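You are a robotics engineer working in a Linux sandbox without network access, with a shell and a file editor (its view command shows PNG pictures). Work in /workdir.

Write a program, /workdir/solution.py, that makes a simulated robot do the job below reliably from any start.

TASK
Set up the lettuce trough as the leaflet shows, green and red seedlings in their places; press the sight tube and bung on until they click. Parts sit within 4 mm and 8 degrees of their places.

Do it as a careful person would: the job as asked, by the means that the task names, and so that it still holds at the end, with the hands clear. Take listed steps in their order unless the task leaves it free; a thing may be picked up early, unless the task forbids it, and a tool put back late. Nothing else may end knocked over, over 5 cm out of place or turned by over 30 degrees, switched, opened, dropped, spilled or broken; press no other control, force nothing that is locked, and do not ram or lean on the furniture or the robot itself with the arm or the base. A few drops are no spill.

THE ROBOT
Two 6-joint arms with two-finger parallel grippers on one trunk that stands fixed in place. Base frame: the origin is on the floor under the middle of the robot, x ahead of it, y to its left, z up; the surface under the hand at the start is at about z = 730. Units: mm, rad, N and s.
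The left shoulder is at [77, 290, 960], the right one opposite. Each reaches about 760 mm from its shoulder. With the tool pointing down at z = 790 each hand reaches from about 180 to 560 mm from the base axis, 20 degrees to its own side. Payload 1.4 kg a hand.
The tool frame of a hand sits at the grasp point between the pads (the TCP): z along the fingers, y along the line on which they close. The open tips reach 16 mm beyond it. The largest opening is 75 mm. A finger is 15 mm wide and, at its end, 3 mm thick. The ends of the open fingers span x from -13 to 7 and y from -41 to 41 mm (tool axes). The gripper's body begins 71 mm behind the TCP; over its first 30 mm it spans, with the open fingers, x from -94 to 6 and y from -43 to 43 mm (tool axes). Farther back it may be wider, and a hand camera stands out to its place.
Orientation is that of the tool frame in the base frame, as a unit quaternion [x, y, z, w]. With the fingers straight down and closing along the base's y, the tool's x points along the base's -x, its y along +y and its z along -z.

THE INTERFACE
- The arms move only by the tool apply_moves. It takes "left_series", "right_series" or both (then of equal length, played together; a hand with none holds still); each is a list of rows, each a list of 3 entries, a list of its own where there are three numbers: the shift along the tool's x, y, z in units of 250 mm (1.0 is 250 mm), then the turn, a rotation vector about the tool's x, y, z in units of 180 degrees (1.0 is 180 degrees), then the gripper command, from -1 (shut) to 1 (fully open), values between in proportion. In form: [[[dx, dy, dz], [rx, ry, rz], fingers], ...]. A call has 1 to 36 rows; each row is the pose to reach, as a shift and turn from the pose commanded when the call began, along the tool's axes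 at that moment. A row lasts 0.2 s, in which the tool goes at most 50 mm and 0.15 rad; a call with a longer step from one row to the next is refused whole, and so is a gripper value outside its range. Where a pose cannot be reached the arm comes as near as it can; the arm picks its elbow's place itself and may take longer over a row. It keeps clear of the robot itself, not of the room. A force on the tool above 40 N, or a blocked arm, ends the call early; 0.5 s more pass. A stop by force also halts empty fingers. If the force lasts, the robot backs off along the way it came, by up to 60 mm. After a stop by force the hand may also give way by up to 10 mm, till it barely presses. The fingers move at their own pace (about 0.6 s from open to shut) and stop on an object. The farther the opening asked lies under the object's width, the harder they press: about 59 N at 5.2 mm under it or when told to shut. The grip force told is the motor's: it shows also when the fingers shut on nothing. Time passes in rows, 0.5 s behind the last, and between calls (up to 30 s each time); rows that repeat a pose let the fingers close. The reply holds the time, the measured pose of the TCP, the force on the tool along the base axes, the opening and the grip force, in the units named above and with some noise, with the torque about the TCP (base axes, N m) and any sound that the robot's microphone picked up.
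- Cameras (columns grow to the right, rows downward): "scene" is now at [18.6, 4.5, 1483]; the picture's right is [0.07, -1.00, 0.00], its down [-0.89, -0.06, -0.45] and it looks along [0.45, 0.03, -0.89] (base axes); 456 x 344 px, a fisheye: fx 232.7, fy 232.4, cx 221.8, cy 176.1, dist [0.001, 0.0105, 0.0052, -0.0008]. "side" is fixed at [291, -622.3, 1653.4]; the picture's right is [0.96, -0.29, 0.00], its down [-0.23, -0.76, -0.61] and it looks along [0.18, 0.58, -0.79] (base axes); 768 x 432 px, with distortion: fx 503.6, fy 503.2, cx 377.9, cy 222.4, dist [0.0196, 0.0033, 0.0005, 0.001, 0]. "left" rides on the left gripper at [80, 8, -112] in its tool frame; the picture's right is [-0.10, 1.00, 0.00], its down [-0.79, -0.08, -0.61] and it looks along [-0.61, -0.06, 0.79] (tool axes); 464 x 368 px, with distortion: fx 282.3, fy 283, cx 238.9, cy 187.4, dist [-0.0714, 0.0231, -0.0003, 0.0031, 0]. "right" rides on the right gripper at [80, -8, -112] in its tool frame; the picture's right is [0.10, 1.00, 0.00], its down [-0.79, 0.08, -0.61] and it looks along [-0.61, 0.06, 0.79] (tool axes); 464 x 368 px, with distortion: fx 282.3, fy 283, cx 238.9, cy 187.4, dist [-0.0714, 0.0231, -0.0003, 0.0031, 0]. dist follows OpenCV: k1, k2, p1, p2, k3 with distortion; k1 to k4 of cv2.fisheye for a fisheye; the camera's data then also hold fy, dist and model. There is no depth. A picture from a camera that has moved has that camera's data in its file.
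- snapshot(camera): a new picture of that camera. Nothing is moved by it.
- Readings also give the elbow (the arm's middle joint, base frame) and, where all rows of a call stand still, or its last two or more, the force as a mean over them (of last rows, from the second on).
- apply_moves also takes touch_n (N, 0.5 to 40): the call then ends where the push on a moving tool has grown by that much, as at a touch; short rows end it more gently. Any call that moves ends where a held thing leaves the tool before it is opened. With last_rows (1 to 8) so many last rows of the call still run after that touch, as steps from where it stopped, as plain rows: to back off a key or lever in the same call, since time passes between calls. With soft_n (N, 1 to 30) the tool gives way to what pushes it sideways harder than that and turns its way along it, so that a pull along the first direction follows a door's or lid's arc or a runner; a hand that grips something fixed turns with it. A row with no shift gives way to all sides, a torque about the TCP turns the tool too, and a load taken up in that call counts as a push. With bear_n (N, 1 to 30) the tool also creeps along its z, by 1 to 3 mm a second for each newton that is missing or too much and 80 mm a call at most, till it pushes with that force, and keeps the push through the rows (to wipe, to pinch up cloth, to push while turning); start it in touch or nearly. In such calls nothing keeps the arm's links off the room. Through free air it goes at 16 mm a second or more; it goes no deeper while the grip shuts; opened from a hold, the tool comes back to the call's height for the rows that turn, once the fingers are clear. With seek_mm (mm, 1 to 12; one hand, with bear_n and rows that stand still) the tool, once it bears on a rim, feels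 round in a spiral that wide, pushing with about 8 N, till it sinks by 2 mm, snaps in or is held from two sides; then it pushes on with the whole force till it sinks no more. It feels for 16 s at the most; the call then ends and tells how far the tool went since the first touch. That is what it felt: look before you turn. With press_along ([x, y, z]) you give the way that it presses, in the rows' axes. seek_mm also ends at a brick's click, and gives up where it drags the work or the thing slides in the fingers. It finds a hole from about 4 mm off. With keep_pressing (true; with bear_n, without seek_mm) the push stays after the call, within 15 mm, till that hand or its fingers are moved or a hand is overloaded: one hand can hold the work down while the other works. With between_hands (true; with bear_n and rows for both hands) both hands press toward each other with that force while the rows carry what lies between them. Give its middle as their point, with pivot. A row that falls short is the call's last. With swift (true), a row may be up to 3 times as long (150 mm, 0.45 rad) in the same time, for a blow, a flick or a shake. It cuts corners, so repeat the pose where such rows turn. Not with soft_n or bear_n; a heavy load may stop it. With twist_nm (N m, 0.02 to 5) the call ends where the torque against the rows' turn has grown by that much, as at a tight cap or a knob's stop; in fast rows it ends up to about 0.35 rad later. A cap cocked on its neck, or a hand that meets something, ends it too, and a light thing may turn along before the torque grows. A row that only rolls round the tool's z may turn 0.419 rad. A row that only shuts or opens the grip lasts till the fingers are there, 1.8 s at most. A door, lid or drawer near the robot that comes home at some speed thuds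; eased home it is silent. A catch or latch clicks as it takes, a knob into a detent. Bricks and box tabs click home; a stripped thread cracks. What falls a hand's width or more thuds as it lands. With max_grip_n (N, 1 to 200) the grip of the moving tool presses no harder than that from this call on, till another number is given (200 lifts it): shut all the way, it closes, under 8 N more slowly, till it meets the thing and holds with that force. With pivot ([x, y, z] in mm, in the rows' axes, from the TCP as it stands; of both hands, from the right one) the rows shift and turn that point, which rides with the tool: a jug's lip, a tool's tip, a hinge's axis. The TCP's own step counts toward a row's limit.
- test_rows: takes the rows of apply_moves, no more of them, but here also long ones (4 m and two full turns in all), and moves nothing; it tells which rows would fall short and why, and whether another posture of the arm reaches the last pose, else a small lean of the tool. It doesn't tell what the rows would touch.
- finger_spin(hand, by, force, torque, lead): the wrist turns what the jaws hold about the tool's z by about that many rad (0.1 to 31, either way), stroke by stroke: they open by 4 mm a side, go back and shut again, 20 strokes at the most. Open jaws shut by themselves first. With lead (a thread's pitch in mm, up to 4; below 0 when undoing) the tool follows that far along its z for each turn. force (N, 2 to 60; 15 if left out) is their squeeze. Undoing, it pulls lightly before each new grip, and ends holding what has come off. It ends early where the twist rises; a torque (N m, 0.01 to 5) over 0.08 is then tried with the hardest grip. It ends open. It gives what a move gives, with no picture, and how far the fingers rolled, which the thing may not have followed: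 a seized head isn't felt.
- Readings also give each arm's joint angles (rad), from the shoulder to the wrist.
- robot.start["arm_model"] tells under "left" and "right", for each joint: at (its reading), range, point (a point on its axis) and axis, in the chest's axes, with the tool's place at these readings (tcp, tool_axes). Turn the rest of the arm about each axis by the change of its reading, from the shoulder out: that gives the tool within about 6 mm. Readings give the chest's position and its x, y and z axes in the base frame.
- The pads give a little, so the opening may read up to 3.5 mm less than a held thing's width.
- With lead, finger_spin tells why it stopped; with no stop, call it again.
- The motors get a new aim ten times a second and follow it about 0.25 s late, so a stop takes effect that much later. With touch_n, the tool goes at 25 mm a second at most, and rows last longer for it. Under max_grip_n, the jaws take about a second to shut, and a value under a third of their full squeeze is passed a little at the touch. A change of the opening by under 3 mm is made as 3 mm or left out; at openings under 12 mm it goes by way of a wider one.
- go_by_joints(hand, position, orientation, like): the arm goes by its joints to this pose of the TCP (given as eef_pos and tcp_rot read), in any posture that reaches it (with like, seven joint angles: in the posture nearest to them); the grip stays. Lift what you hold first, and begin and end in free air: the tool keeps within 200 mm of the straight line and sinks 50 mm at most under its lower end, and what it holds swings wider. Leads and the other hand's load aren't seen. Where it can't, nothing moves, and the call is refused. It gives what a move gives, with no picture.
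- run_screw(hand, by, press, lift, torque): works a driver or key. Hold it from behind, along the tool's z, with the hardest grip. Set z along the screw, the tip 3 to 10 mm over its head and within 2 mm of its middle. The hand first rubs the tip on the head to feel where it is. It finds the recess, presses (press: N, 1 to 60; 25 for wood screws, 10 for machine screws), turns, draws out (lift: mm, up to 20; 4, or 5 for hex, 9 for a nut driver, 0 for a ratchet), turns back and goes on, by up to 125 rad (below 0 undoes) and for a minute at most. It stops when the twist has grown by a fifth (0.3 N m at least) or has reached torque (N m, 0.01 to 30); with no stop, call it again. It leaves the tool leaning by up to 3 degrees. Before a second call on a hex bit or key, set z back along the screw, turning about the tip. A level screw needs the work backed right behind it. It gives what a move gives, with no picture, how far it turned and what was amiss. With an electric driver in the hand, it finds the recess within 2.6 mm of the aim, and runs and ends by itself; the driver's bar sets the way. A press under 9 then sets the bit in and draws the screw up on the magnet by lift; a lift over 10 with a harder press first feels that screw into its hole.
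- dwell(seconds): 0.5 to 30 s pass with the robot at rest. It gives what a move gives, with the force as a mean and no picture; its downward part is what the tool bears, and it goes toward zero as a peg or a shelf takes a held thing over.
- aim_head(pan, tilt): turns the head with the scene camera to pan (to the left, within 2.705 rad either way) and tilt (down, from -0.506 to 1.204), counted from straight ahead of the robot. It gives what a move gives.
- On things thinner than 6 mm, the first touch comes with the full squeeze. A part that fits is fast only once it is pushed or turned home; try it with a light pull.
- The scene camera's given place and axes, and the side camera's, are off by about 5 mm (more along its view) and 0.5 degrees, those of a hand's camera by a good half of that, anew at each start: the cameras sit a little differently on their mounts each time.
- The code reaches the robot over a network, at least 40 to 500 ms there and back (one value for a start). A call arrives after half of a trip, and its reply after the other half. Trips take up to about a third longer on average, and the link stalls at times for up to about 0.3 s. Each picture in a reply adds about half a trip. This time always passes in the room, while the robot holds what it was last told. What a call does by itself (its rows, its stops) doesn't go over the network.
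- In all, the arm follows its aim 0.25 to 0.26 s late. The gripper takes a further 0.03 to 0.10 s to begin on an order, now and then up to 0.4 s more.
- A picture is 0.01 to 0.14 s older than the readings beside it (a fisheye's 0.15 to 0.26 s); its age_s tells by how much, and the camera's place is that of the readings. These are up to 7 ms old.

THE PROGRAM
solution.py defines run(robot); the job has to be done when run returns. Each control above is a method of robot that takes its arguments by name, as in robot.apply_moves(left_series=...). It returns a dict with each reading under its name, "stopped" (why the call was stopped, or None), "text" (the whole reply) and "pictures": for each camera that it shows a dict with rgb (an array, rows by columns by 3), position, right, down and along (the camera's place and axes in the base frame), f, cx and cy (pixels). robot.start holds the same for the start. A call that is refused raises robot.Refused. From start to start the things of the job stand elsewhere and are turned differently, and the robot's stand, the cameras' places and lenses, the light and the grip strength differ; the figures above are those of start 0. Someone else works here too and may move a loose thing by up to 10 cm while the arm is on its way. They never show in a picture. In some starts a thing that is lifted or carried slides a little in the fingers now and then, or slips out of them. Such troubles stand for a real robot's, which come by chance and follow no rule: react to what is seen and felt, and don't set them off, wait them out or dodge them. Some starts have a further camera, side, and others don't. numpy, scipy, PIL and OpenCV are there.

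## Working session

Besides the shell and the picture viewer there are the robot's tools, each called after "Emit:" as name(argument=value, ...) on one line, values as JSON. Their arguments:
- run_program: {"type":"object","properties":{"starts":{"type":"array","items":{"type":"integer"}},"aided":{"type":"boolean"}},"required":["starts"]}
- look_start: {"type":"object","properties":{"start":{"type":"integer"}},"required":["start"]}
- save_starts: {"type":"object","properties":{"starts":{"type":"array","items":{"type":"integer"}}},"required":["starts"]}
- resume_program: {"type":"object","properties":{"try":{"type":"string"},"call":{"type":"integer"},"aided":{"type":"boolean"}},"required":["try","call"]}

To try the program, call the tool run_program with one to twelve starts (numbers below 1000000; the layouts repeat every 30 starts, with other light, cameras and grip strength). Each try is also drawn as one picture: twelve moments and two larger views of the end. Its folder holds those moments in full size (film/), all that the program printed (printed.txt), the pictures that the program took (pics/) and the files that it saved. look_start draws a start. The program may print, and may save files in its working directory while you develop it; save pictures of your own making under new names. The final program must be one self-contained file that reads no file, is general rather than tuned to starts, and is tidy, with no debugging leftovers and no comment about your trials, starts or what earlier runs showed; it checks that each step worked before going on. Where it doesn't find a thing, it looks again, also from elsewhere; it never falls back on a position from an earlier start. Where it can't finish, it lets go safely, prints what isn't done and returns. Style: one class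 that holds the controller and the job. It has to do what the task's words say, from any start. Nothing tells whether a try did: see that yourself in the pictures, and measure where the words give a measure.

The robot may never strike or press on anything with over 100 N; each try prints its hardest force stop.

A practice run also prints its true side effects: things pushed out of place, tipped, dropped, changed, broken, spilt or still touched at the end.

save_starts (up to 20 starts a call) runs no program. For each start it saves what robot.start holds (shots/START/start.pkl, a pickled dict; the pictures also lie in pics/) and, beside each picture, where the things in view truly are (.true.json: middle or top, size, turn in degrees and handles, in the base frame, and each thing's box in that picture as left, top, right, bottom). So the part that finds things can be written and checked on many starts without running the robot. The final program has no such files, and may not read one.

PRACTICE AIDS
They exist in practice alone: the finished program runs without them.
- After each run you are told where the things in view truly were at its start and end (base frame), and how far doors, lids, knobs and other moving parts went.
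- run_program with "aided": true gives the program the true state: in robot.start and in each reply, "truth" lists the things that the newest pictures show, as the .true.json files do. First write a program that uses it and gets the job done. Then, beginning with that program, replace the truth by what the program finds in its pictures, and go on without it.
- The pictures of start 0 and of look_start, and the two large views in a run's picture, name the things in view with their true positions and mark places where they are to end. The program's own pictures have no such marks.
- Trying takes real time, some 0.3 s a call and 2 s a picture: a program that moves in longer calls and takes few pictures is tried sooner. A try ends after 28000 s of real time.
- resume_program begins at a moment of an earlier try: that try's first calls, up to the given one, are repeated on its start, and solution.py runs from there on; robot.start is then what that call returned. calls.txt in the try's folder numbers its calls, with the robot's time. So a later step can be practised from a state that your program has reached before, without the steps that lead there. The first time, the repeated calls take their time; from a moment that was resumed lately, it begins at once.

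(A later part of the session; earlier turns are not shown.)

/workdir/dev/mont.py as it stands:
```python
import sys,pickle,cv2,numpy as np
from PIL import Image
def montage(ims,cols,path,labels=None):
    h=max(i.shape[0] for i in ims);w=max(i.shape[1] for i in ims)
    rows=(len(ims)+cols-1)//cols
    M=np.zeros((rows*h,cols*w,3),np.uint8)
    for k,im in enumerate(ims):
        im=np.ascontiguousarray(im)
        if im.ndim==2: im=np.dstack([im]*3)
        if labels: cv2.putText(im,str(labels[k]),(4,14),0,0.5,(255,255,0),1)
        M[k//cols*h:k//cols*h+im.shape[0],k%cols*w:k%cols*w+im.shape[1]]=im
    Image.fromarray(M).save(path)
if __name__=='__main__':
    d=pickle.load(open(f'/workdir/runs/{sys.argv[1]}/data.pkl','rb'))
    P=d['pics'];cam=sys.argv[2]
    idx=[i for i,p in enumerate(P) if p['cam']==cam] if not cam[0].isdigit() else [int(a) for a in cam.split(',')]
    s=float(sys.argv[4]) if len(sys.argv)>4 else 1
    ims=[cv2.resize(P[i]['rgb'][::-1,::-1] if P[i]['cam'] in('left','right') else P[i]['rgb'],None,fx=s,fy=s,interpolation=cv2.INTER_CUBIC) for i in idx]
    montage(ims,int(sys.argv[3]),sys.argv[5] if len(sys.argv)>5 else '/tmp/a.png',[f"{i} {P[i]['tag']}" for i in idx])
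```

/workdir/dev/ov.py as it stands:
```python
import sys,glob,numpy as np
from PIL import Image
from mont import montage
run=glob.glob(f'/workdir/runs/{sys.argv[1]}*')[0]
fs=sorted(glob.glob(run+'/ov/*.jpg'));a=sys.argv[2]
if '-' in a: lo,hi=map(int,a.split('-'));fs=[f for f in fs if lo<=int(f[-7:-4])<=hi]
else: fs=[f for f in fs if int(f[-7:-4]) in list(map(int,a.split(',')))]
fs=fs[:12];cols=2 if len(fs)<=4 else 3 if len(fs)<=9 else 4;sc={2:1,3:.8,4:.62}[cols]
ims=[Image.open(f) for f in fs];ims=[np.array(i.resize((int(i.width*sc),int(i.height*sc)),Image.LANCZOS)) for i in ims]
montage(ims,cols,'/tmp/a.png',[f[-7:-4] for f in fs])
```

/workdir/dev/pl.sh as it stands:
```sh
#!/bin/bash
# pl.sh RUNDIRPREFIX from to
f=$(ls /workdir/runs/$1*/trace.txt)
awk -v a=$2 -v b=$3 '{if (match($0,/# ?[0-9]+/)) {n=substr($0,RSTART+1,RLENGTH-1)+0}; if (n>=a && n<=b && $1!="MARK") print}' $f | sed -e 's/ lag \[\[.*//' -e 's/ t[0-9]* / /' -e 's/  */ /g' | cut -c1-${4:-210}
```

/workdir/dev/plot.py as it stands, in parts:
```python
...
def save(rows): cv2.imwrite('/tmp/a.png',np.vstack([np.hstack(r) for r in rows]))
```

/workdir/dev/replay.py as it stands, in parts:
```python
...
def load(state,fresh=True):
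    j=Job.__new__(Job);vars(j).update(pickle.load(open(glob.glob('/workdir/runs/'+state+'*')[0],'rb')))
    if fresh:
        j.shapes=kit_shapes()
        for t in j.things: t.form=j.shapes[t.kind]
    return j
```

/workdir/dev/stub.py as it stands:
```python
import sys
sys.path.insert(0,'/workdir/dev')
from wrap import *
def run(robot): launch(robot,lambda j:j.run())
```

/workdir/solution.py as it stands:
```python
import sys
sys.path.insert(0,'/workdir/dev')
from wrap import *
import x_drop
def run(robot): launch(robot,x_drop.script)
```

Emit:
run_program(starts=[0,1,2,3,4,5,6,7], aided=true)

```text
start 0: the program ran to its end; ended at 196 s after 92 calls; force stops 0; side effects: none; picture: runs/042_start0/film.png
truly, at the start (base frame, mm): lettuce trough middle [488.0, 30.0, 773.0], turned -90.0 degrees; level float middle [645.0, -205.0, 783.0], turned -90.0 degrees; trough lid middle [662.0, 30.0, 755.0], turned -90.0 degrees; net cup middle [465.0, 265.0, 761.0], turned -90.0 degrees; green lettuce seedling middle [465.0, -280.0, 777.0], turned -90.0 degrees; net cup middle [465.0, 340.0, 761.0], turned -90.0 degrees; red lettuce seedling middle [465.0, -205.0, 777.0], turned -40.0 degrees; net cup middle [465.0, 415.0, 761.0], turned -90.0 degrees; green lettuce seedling middle [545.0, -280.0, 777.0], turned 10.0 degrees; net cup middle [545.0, 265.0, 761.0], turned -90.0 degrees; red lettuce seedling middle [465.0, -355.0, 777.0], turned 60.0 degrees; net cup middle [545.0, 340.0, 761.0], turned -90.0 degrees; green lettuce seedling middle [545.0, -355.0, 777.0], turned 110.0 degrees; net cup middle [545.0, 415.0, 761.0], turned -90.0 degrees; red lettuce seedling middle [545.0, -205.0, 777.0], turned 160.0 degrees; sight tube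 middle [645.0, -280.0, 762.0], turned -90.0 degrees
truly, at the end (base frame, mm): lettuce trough middle [488.0, 30.0, 773.0], turned -90.0 degrees; level float middle [600.0, -207.0, 783.0], turned -91.0 degrees; trough lid middle [662.0, 30.0, 755.0], turned -90.0 degrees; net cup middle [465.0, 265.0, 761.0], turned -90.0 degrees; green lettuce seedling middle [465.0, -280.0, 777.0], turned -90.0 degrees; net cup middle [465.0, 340.0, 761.0], turned -90.0 degrees; red lettuce seedling middle [465.0, -205.0, 777.0], turned -40.0 degrees; net cup middle [466.0, 414.0, 761.0], turned -90.0 degrees; green lettuce seedling middle [545.0, -280.0, 777.0], turned 10.0 degrees; net cup middle [549.0, 265.0, 761.0], turned -89.0 degrees; red lettuce seedling middle [464.0, -354.0, 777.0], turned 61.0 degrees; net cup middle [545.0, 340.0, 761.0], turned -90.0 degrees; green lettuce seedling middle [545.0, -355.0, 777.0], turned 110.0 degrees; net cup middle [545.0, 415.0, 761.0], turned -90.0 degrees; red lettuce seedling middle [545.0, -205.0, 777.0], turned 160.0 degrees; sight tube middle [642.0, -279.0, 762.0], turned -90.0 degrees
SUM lid 184.4/0 float1 160.9/0 cup6 316.0/0 red3 414.6/0 green3 345.4/0 tube1 197.7/0
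 real 197 sim 193 calls 92

start 1: the program ran to its end; ended at 221 s after 101 calls; force stops 0; side effects: none; picture: runs/042_start1/film.png
truly, at the start (base frame, mm): lettuce trough middle [478.0, 32.0, 773.0], turned -90.0 degrees; level float middle [634.0, -204.0, 783.0], turned -90.0 degrees; trough lid middle [652.0, 31.0, 755.0], turned -90.0 degrees; net cup middle [456.0, 267.0, 761.0], turned -90.0 degrees; green lettuce seedling middle [453.0, -278.0, 777.0], turned -90.0 degrees; net cup middle [456.0, 342.0, 761.0], turned -90.0 degrees; red lettuce seedling middle [454.0, -203.0, 777.0], turned -40.0 degrees; net cup middle [456.0, 417.0, 761.0], turned -90.0 degrees; green lettuce seedling middle [533.0, -279.0, 777.0], turned 10.0 degrees; net cup middle [536.0, 266.0, 761.0], turned -90.0 degrees; red lettuce seedling middle [453.0, -353.0, 777.0], turned 60.0 degrees; net cup middle [536.0, 341.0, 761.0], turned -90.0 degrees; green lettuce seedling middle [533.0, -354.0, 777.0], turned 110.0 degrees; net cup middle [536.0, 416.0, 761.0], turned -90.0 degrees; red lettuce seedling middle [534.0, -204.0, 777.0], turned 160.0 degrees; sight tube middle [633.0, -279.0, 762.0], turned -90.0 degrees
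truly, at the end (base frame, mm): lettuce trough middle [478.0, 32.0, 773.0], turned -90.0 degrees; level float middle [606.0, -209.0, 783.0], turned -91.0 degrees; trough lid middle [652.0, 31.0, 755.0], turned -90.0 degrees; net cup middle [462.0, 262.0, 761.0], turned -85.0 degrees; green lettuce seedling middle [453.0, -278.0, 777.0], turned -90.0 degrees; net cup middle [456.0, 342.0, 761.0], turned -90.0 degrees; red lettuce seedling middle [454.0, -203.0, 777.0], turned -40.0 degrees; net cup middle [456.0, 417.0, 761.0], turned -90.0 degrees; green lettuce seedling middle [550.0, -278.0, 777.0], turned 10.0 degrees; net cup middle [541.0, 266.0, 761.0], turned -90.0 degrees; red lettuce seedling middle [453.0, -353.0, 777.0], turned 60.0 degrees; net cup middle [536.0, 341.0, 761.0], turned -90.0 degrees; green lettuce seedling middle [503.0, -309.0, 755.0], turned 50.0 degrees; net cup middle [536.0, 416.0, 761.0], turned -90.0 degrees; red lettuce seedling middle [534.0, -204.0, 777.0], turned 160.0 degrees; sight tube middle [672.0, -280.0, 751.0], turned -87.0 degrees
SUM lid 184.4/0 float1 154.6/0 cup6 317.7/0 red3 415.1/0 green3 310.3/86 tube1 194.5/90
 real 222 sim 220 calls 101

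start 2: the program ran to its end; ended at 259 s after 126 calls; force stops 0; side effects: none; picture: runs/042_start2/film.png
truly, at the start (base frame, mm): lettuce trough middle [480.0, 43.0, 773.0], turned -90.0 degrees; level float middle [638.0, -192.0, 783.0], turned -90.0 degrees; trough lid middle [654.0, 43.0, 755.0], turned -90.0 degrees; net cup middle [456.0, 277.0, 761.0], turned -90.0 degrees; green lettuce seedling middle [458.0, -268.0, 777.0], turned -90.0 degrees; net cup middle [456.0, 352.0, 761.0], turned -90.0 degrees; red lettuce seedling middle [458.0, -193.0, 777.0], turned -40.0 degrees; net cup middle [456.0, 427.0, 761.0], turned -90.0 degrees; green lettuce seedling middle [538.0, -267.0, 777.0], turned 10.0 degrees; net cup middle [536.0, 278.0, 761.0], turned -90.0 degrees; red lettuce seedling middle [459.0, -343.0, 777.0], turned 60.0 degrees; net cup middle [536.0, 353.0, 761.0], turned -90.0 degrees; green lettuce seedling middle [539.0, -342.0, 777.0], turned 110.0 degrees; net cup middle [536.0, 428.0, 761.0], turned -90.0 degrees; red lettuce seedling middle [538.0, -192.0, 777.0], turned 160.0 degrees; sight tube middle [638.0, -267.0, 762.0], turned -90.0 degrees
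truly, at the end (base frame, mm): lettuce trough middle [480.0, 43.0, 773.0], turned -90.0 degrees; level float middle [638.0, -192.0, 783.0], turned -90.0 degrees; trough lid middle [654.0, 43.0, 755.0], turned -90.0 degrees; net cup middle [469.0, 277.0, 761.0], turned -88.0 degrees; green lettuce seedling middle [458.0, -268.0, 777.0], turned -90.0 degrees; net cup middle [456.0, 352.0, 761.0], turned -90.0 degrees; red lettuce seedling middle [458.0, -193.0, 777.0], turned -40.0 degrees; net cup middle [456.0, 427.0, 761.0], turned -90.0 degrees; green lettuce seedling middle [538.0, -267.0, 777.0], turned 10.0 degrees; net cup middle [505.0, 238.0, 761.0], turned -85.0 degrees; red lettuce seedling middle [459.0, -343.0, 777.0], turned 60.0 degrees; net cup middle [536.0, 353.0, 761.0], turned -90.0 degrees; green lettuce seedling middle [539.0, -342.0, 777.0], turned 110.0 degrees; net cup middle [680.0, 430.0, 760.0], turned -76.0 degrees; red lettuce seedling middle [538.0, -192.0, 777.0], turned 160.0 degrees; sight tube middle [634.0, -267.0, 762.0], turned -90.0 degrees
SUM lid 184.4/0 float1 138.0/0 cup6 317.0/78 red3 414.4/0 green3 345.0/0 tube1 198.7/0
 real 245 sim 258 calls 126

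start 3: the program ran to its end; ended at 207 s after 101 calls; force stops 0; side effects: none; picture: runs/042_start3/film.png
truly, at the start (base frame, mm): lettuce trough middle [488.0, 30.0, 773.0], turned -90.0 degrees; level float middle [645.0, -205.0, 783.0], turned -90.0 degrees; trough lid middle [662.0, 30.0, 755.0], turned -90.0 degrees; net cup middle [465.0, 265.0, 761.0], turned -90.0 degrees; green lettuce seedling middle [465.0, -280.0, 777.0], turned -90.0 degrees; net cup middle [465.0, 340.0, 761.0], turned -90.0 degrees; red lettuce seedling middle [465.0, -205.0, 777.0], turned -40.0 degrees; net cup middle [465.0, 415.0, 761.0], turned -90.0 degrees; green lettuce seedling middle [545.0, -280.0, 777.0], turned 10.0 degrees; net cup middle [545.0, 265.0, 761.0], turned -90.0 degrees; red lettuce seedling middle [465.0, -355.0, 777.0], turned 60.0 degrees; net cup middle [545.0, 340.0, 761.0], turned -90.0 degrees; green lettuce seedling middle [545.0, -355.0, 777.0], turned 110.0 degrees; net cup middle [545.0, 415.0, 761.0], turned -90.0 degrees; red lettuce seedling middle [545.0, -205.0, 777.0], turned 160.0 degrees; sight tube middle [645.0, -280.0, 762.0], turned -90.0 degrees
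truly, at the end (base frame, mm): lettuce trough middle [488.0, 30.0, 773.0], turned -90.0 degrees; level float middle [637.0, -209.0, 783.0], turned -91.0 degrees; trough lid middle [662.0, 30.0, 755.0], turned -90.0 degrees; net cup middle [465.0, 265.0, 761.0], turned -90.0 degrees; green lettuce seedling middle [465.0, -280.0, 777.0], turned -90.0 degrees; net cup middle [442.0, 320.0, 761.0], turned -93.0 degrees; red lettuce seedling middle [468.0, -205.0, 777.0], turned -40.0 degrees; net cup middle [465.0, 415.0, 761.0], turned -90.0 degrees; green lettuce seedling middle [545.0, -280.0, 777.0], turned 10.0 degrees; net cup middle [570.0, 261.0, 761.0], turned -90.0 degrees; red lettuce seedling middle [465.0, -355.0, 777.0], turned 60.0 degrees; net cup middle [550.0, 339.0, 761.0], turned -90.0 degrees; green lettuce seedling middle [550.0, -356.0, 777.0], turned 110.0 degrees; net cup middle [545.0, 415.0, 761.0], turned -90.0 degrees; red lettuce seedling middle [545.0, -205.0, 777.0], turned 160.0 degrees; sight tube middle [587.0, -275.0, 751.0], turned -91.0 degrees
SUM lid 184.4/0 float1 144.6/0 cup6 317.4/0 red3 414.8/0 green3 345.4/0 tube1 215.6/90
 real 205 sim 206 calls 101

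start 4: the program ran to its end; ended at 196 s after 89 calls; force stops 0; side effects: none; picture: runs/042_start4/film.png
truly, at the start (base frame, mm): lettuce trough middle [474.0, 34.0, 773.0], turned -91.0 degrees; level float middle [629.0, -203.0, 783.0], turned -91.0 degrees; trough lid middle [648.0, 32.0, 755.0], turned -91.0 degrees; net cup middle [454.0, 269.0, 761.0], turned -91.0 degrees; green lettuce seedling middle [448.0, -276.0, 777.0], turned -91.0 degrees; net cup middle [455.0, 344.0, 761.0], turned -91.0 degrees; red lettuce seedling middle [449.0, -201.0, 777.0], turned -41.0 degrees; net cup middle [456.0, 419.0, 761.0], turned -91.0 degrees; green lettuce seedling middle [528.0, -277.0, 777.0], turned 9.0 degrees; net cup middle [534.0, 268.0, 761.0], turned -91.0 degrees; red lettuce seedling middle [447.0, -351.0, 777.0], turned 59.0 degrees; net cup middle [535.0, 343.0, 761.0], turned -91.0 degrees; green lettuce seedling middle [527.0, -352.0, 777.0], turned 109.0 degrees; net cup middle [536.0, 418.0, 761.0], turned -91.0 degrees; red lettuce seedling middle [529.0, -202.0, 777.0], turned 159.0 degrees; sight tube middle [628.0, -278.0, 762.0], turned -91.0 degrees
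truly, at the end (base frame, mm): lettuce trough middle [474.0, 34.0, 773.0], turned -91.0 degrees; level float middle [629.0, -203.0, 783.0], turned -91.0 degrees; trough lid middle [648.0, 32.0, 755.0], turned -91.0 degrees; net cup middle [454.0, 269.0, 761.0], turned -91.0 degrees; green lettuce seedling middle [448.0, -276.0, 777.0], turned -91.0 degrees; net cup middle [455.0, 344.0, 761.0], turned -91.0 degrees; red lettuce seedling middle [449.0, -201.0, 777.0], turned -41.0 degrees; net cup middle [456.0, 419.0, 761.0], turned -91.0 degrees; green lettuce seedling middle [530.0, -277.0, 777.0], turned 9.0 degrees; net cup middle [538.0, 268.0, 761.0], turned -90.0 degrees; red lettuce seedling middle [447.0, -351.0, 777.0], turned 59.0 degrees; net cup middle [540.0, 345.0, 761.0], turned -91.0 degrees; green lettuce seedling middle [533.0, -352.0, 777.0], turned 109.0 degrees; net cup middle [536.0, 418.0, 761.0], turned -91.0 degrees; red lettuce seedling middle [529.0, -202.0, 777.0], turned 159.0 degrees; sight tube middle [624.0, -277.0, 762.0], turned -91.0 degrees
SUM lid 184.4/0 float1 137.9/0 cup6 317.0/0 red3 414.4/0 green3 344.6/0 tube1 197.8/0
 real 199 sim 195 calls 89

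start 5: the program ran to its end; ended at 200 s after 103 calls; force stops 0; side effects: none; picture: runs/042_start5/film.png
truly, at the start (base frame, mm): lettuce trough middle [477.0, 31.0, 773.0], turned -89.0 degrees; level float middle [637.0, -202.0, 783.0], turned -89.0 degrees; trough lid middle [651.0, 33.0, 755.0], turned -89.0 degrees; net cup middle [451.0, 266.0, 761.0], turned -89.0 degrees; green lettuce seedling middle [458.0, -279.0, 777.0], turned -89.0 degrees; net cup middle [450.0, 341.0, 761.0], turned -89.0 degrees; red lettuce seedling middle [457.0, -204.0, 777.0], turned -39.0 degrees; net cup middle [449.0, 416.0, 761.0], turned -89.0 degrees; green lettuce seedling middle [538.0, -278.0, 777.0], turned 11.0 degrees; net cup middle [531.0, 267.0, 761.0], turned -89.0 degrees; red lettuce seedling middle [458.0, -354.0, 777.0], turned 61.0 degrees; net cup middle [530.0, 342.0, 761.0], turned -89.0 degrees; green lettuce seedling middle [538.0, -353.0, 777.0], turned 111.0 degrees; net cup middle [529.0, 417.0, 761.0], turned -89.0 degrees; red lettuce seedling middle [537.0, -203.0, 777.0], turned 161.0 degrees; sight tube middle [638.0, -277.0, 762.0], turned -89.0 degrees
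truly, at the end (base frame, mm): lettuce trough middle [477.0, 31.0, 773.0], turned -89.0 degrees; level float middle [628.0, -204.0, 783.0], turned -90.0 degrees; trough lid middle [651.0, 33.0, 755.0], turned -89.0 degrees; net cup middle [451.0, 266.0, 761.0], turned -89.0 degrees; green lettuce seedling middle [458.0, -279.0, 777.0], turned -89.0 degrees; net cup middle [458.0, 343.0, 761.0], turned -91.0 degrees; red lettuce seedling middle [457.0, -204.0, 777.0], turned -39.0 degrees; net cup middle [449.0, 416.0, 761.0], turned -89.0 degrees; green lettuce seedling middle [538.0, -278.0, 777.0], turned 11.0 degrees; net cup middle [489.0, 217.0, 761.0], turned -87.0 degrees; red lettuce seedling middle [460.0, -351.0, 777.0], turned 61.0 degrees; net cup middle [547.0, 302.0, 760.0], turned -131.0 degrees; green lettuce seedling middle [545.0, -354.0, 777.0], turned 111.0 degrees; net cup middle [529.0, 417.0, 761.0], turned -89.0 degrees; red lettuce seedling middle [537.0, -203.0, 777.0], turned 161.0 degrees; sight tube middle [600.0, -273.0, 751.0], turned -90.0 degrees
SUM lid 184.4/0 float1 143.4/0 cup6 317.8/77 red3 411.6/0 green3 344.6/0 tube1 207.2/90
 real 206 sim 200 calls 103

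start 6: the program ran to its end; ended at 216 s after 101 calls; force stops 0; side effects: none; picture: runs/042_start6/film.png
truly, at the start (base frame, mm): lettuce trough middle [480.0, 35.0, 773.0], turned -90.0 degrees; level float middle [637.0, -200.0, 783.0], turned -90.0 degrees; trough lid middle [654.0, 35.0, 755.0], turned -90.0 degrees; net cup middle [458.0, 270.0, 761.0], turned -90.0 degrees; green lettuce seedling middle [457.0, -275.0, 777.0], turned -90.0 degrees; net cup middle [458.0, 345.0, 761.0], turned -90.0 degrees; red lettuce seedling middle [457.0, -200.0, 777.0], turned -40.0 degrees; net cup middle [458.0, 420.0, 761.0], turned -90.0 degrees; green lettuce seedling middle [537.0, -275.0, 777.0], turned 10.0 degrees; net cup middle [538.0, 270.0, 761.0], turned -90.0 degrees; red lettuce seedling middle [457.0, -350.0, 777.0], turned 60.0 degrees; net cup middle [538.0, 345.0, 761.0], turned -90.0 degrees; green lettuce seedling middle [537.0, -350.0, 777.0], turned 110.0 degrees; net cup middle [538.0, 420.0, 761.0], turned -90.0 degrees; red lettuce seedling middle [537.0, -200.0, 777.0], turned 160.0 degrees; sight tube middle [637.0, -275.0, 762.0], turned -90.0 degrees
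truly, at the end (base frame, mm): lettuce trough middle [480.0, 35.0, 773.0], turned -90.0 degrees; level float middle [565.0, -178.0, 752.0], turned -108.0 degrees; trough lid middle [654.0, 35.0, 755.0], turned -90.0 degrees; net cup middle [458.0, 270.0, 761.0], turned -90.0 degrees; green lettuce seedling middle [457.0, -275.0, 777.0], turned -90.0 degrees; net cup middle [487.0, 379.0, 760.0], turned -84.0 degrees; red lettuce seedling middle [457.0, -200.0, 777.0], turned -40.0 degrees; net cup middle [462.0, 426.0, 760.0], turned -66.0 degrees; green lettuce seedling middle [537.0, -275.0, 777.0], turned 10.0 degrees; net cup middle [538.0, 270.0, 761.0], turned -90.0 degrees; red lettuce seedling middle [463.0, -350.0, 777.0], turned 60.0 degrees; net cup middle [540.0, 346.0, 761.0], turned -94.0 degrees; green lettuce seedling middle [549.0, -352.0, 777.0], turned 110.0 degrees; net cup middle [538.0, 420.0, 761.0], turned -90.0 degrees; red lettuce seedling middle [537.0, -200.0, 777.0], turned 160.0 degrees; sight tube middle [629.0, -274.0, 762.0], turned -90.0 degrees
SUM lid 184.4/0 float1 154.5/90 cup6 320.2/78 red3 411.3/0 green3 345.0/0 tube1 199.1/0
 real 216 sim 215 calls 101

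start 7: the program ran to its end; ended at 232 s after 103 calls; force stops 0; side effects: none; picture: runs/042_start7/film.png
truly, at the start (base frame, mm): lettuce trough middle [488.0, 30.0, 773.0], turned -90.0 degrees; level float middle [645.0, -205.0, 783.0], turned -90.0 degrees; trough lid middle [662.0, 30.0, 755.0], turned -90.0 degrees; net cup middle [465.0, 265.0, 761.0], turned -90.0 degrees; green lettuce seedling middle [465.0, -280.0, 777.0], turned -90.0 degrees; net cup middle [465.0, 340.0, 761.0], turned -90.0 degrees; red lettuce seedling middle [465.0, -205.0, 777.0], turned -40.0 degrees; net cup middle [465.0, 415.0, 761.0], turned -90.0 degrees; green lettuce seedling middle [545.0, -280.0, 777.0], turned 10.0 degrees; net cup middle [545.0, 265.0, 761.0], turned -90.0 degrees; red lettuce seedling middle [465.0, -355.0, 777.0], turned 60.0 degrees; net cup middle [545.0, 340.0, 761.0], turned -90.0 degrees; green lettuce seedling middle [545.0, -355.0, 777.0], turned 110.0 degrees; net cup middle [545.0, 415.0, 761.0], turned -90.0 degrees; red lettuce seedling middle [545.0, -205.0, 777.0], turned 160.0 degrees; sight tube middle [645.0, -280.0, 762.0], turned -90.0 degrees
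truly, at the end (base frame, mm): lettuce trough middle [488.0, 30.0, 773.0], turned -90.0 degrees; level float middle [577.0, -161.0, 752.0], turned 75.0 degrees; trough lid middle [662.0, 30.0, 755.0], turned -90.0 degrees; net cup middle [465.0, 265.0, 761.0], turned -90.0 degrees; green lettuce seedling middle [465.0, -280.0, 777.0], turned -90.0 degrees; net cup middle [475.0, 340.0, 761.0], turned -90.0 degrees; red lettuce seedling middle [465.0, -205.0, 777.0], turned -40.0 degrees; net cup middle [465.0, 415.0, 761.0], turned -90.0 degrees; green lettuce seedling middle [545.0, -280.0, 777.0], turned 10.0 degrees; net cup middle [569.0, 263.0, 761.0], turned -88.0 degrees; red lettuce seedling middle [465.0, -355.0, 777.0], turned 60.0 degrees; net cup middle [545.0, 340.0, 761.0], turned -90.0 degrees; green lettuce seedling middle [551.0, -356.0, 777.0], turned 110.0 degrees; net cup middle [545.0, 415.0, 761.0], turned -90.0 degrees; red lettuce seedling middle [557.0, -203.0, 777.0], turned 162.0 degrees; sight tube middle [637.0, -281.0, 762.0], turned -92.0 degrees
SUM lid 184.4/0 float1 138.7/90 cup6 317.4/0 red3 414.8/0 green3 345.2/0 tube1 201.0/0
 real 222 sim 230 calls 103
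```

```bash
cd /workdir/dev; cp stub.py ../solution.py; grep -h -E "DROP (tube|float)|DROP.*\(|Error|left the tool" ../runs/042_start*/trace.txt | cut -c1-150 | grep -v ", 0, " | head -40; python3 - <<'E'
import glob,pickle,numpy as np,cv2
from PIL import Image
ims=[]
for f in sorted(glob.glob('/workdir/runs/042_*/log.pkl')):
    L=pickle.load(open(f,'rb'))['log'];ims.append(cv2.resize(L[-1][2]['pictures']['scene']['rgb'][105:235,80:370],None,fx=3,fy=3,interpolation=cv2.INTER_CUBIC))
Image.fromarray(np.vstack([np.hstack(ims[k:k+2]) for k in (0,2,4,6)])).save('/tmp/a.png')
E
```

```text
DROP tube 38 [ 674.5 -247.5  816.2] [([672.0, -280.0, 751.0], 90, -87.0)]
   # 56 TEXT ['stopped in row 2 (right hand): the held thing left the tool; the commanded pose is now the measured one']
DROP seedling 63 [ 635.2 -315.1  802.9] [([503.0, -309.0, 755.0], 86, 50.0)]
DROP seedling 100 [ 635.4 -251.   850.1] [([503.0, -309.0, 755.0], 86, 50.0)]
DROP cup 50 [642.9 409.2 835.7] [([680.0, 430.0, 760.0], 78, -76.0)]
DROP cup 104 [548.  264.9 812.7] [([680.0, 430.0, 760.0], 78, -76.0)]
DROP tube 38 [ 618.9 -237.8  826.1] [([587.0, -275.0, 751.0], 90, -91.0)]
DROP tube 38 [ 641.1 -237.1  854. ] [([600.0, -273.0, 751.0], 90, -90.0)]
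DROP cup 87 [582.2 331.2 804.7] [([547.0, 302.0, 760.0], 77, -131.0)]
   # 95 TEXT ['stopped in row 2 (right hand): the held thing left the tool; the commanded pose is now the measured one']
DROP cup 50 [521.6 354.1 808.1] [([485.0, 380.0, 760.0], 77, -84.0)]
   # 56 TEXT ['stopped in row 2 (right hand): the held thing left the tool; the commanded pose is now the measured one']
DROP float 75 [ 593.7 -180.8  818.7] [([565.0, -178.0, 752.0], 90, -108.0)]
DROP cup 87 [523.3 424.9 869.4] [([487.0, 379.0, 760.0], 77, -84.0), ([462.0, 426.0, 760.0], 78, -66.0)]
   # 93 TEXT ['stopped in row 2 (right hand): the held thing left the tool; the commanded pose is now the measured one']
   # 56 TEXT ['stopped in row 2 (right hand): the held thing left the tool; the commanded pose is now the measured one']
DROP float 77 [ 608.8 -203.8  792.1] [([560.0, -177.0, 752.0], 90, -113.0)]
   # 95 TEXT ['stopped in row 2 (right hand): the held thing left the tool; the commanded pose is now the measured one']
```

View /tmp/a.png

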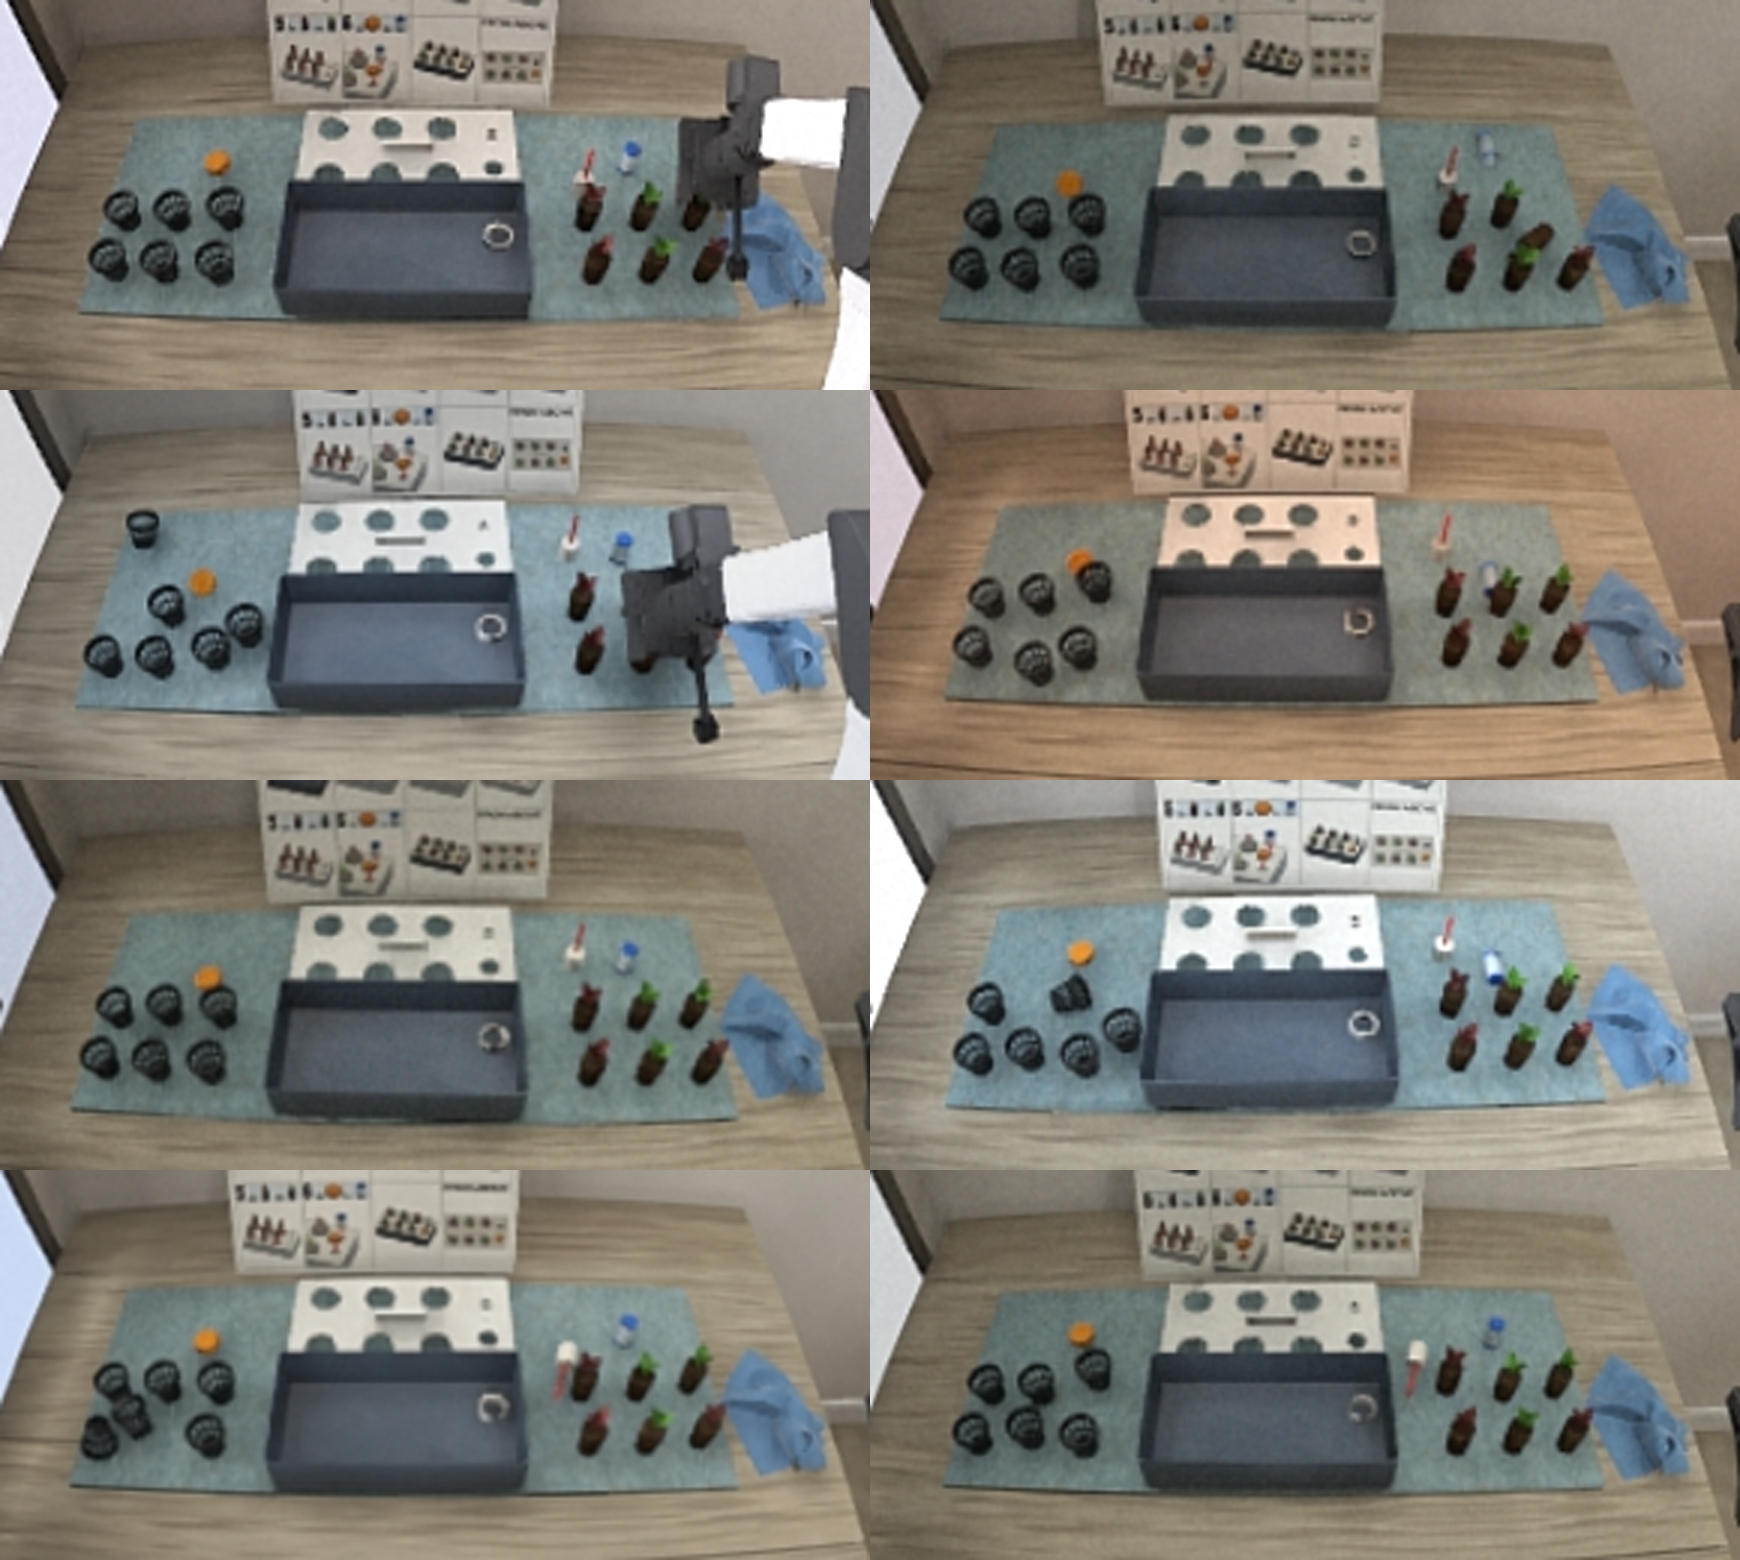

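```bash
cd /workdir/dev; ./pl.sh 041_start11 205 215 190; ./pl.sh 041_start11 235 243 190; python3 ov.py 041_start11 192,207,209,211,237,239
```

```text
#205 look right jump [-0.3 1.1 -0.4] 0.1 cup22:0.68 | seedling true [42.5 28.7 79. ] tilt 0 err [ 1.4 2.7 -0.8] lean 0.1
#205 leaves {'red': 0.0, 'green': 0.62}
#205 ==== END 9 OK
#205 ==== STEP 10 seedling green [-44. 108. -21.]
#205 PLAN seedling [ 534.4 -347.1 738.1] yaw -6 tilt 35 room 22 real 486
#206 travel right [ 530.7 -346.8 845.8] off [-1.4 0.5 0.1] w 56.6
#207 look right jump [0.1 0.2 0. ] 0.1 seed6:0.00 | seedling true [ 55.7 -386.1 38. ] tilt 0 err [0.2 0.3 0.5] lean 0.0
#208 settle right off [-0.4 -0.2 -0.4] ang 0.2
#209 look right jump [ 1.3 0.3 -1. ] 0.1 seed29:0.24 | seedling true [ 55.7 -386.1 38. ] tilt 0 err [0.2 0.3 0.5] lean 0.0
#209 ==== END 10 FAILED
#210 travel right [ 260. -450. 978.2] off [-2.4 1. 2.9] w 56.6
#211 look scene jump [ 0.2 -0.3 0.2] 0.0 tube7:0.57 seed13:0.77 
#211 adopt seedling [ 531. -345. 738.] True
#211 ==== STEP 10 seedling green [-44. 108. -21.]
#211 PLAN seedling [ 533.7 -347. 738. ] yaw -6 tilt 35 room 18 real 501
#212 travel right [ 530. -346.6 845.8] off [-0.9 0.3 0.1] w 56.6
#213 look right jump [ 0.5 0.5 -0.2] 0.1 seed8:0.12 | seedling true [ 55.7 -386.1 38. ] tilt 0 err [-0.1 0.7 0.5] lean 0.0
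#214 settle right off [ 0.3 0.6 -0.1] ang 0.3
#215 look right jump [ 1.1 -0.5 -0.9] 0.1 seed35:0.34 mat39:0.79 | seedling true [ 55.7 -386.1 38. ] tilt 0 err [-0. 0.7 0.5] lean 0.0
#215 ==== END 10 FAILED
#235 look scene jump [ 0. -0. 0.1] 0.0 seed12:0.58 tube7:0.57 
#235 adopt seedling [ 539. -349. 738.] True
#235 ==== STEP 11 seedling red [ 44. -48. -21.]
#235 PLAN seedling [ 489.8 -271.7 738. ] yaw 4 tilt 26 room 21 real 560
#236 travel right [ 488.7 -271.7 846.1] off [-0.1 1.3 -0.4] w 56.6
#237 look right jump [-0.1 0. 0.5] 0.2 seed34:0.68 | seedling true [ 33.4 -307.5 16. ] tilt 86 err [-24. -0.7 22.5] lean 0.0
#238 settle right off [ 0.2 -0.7 -0. ] ang 0.2
#239 look right jump [ 0.5 0.2 -0.5] 0.0 mat14:0.71 seed48:0.58 | seedling true [ 33.4 -307.5 16. ] tilt 86 err [-23.8 -0.6 22.5] lean 0.0
#240 fingers (32.8,) w 32.5 f 0.1
#241 fingers (30.0,) w 29.5 f 0.1
#242 fingers (27.0,) w 26.5 f 0.1
#243 fingers (56,) w 56.6 f 0.1
#243 ==== END 11 FAILED
#243 ==== STEP 11 seedling red [ 44. -48. -21.]
#243 PLAN seedling [ 489. -268.8 738. ] yaw 4 tilt 26 room 22 real 570
```

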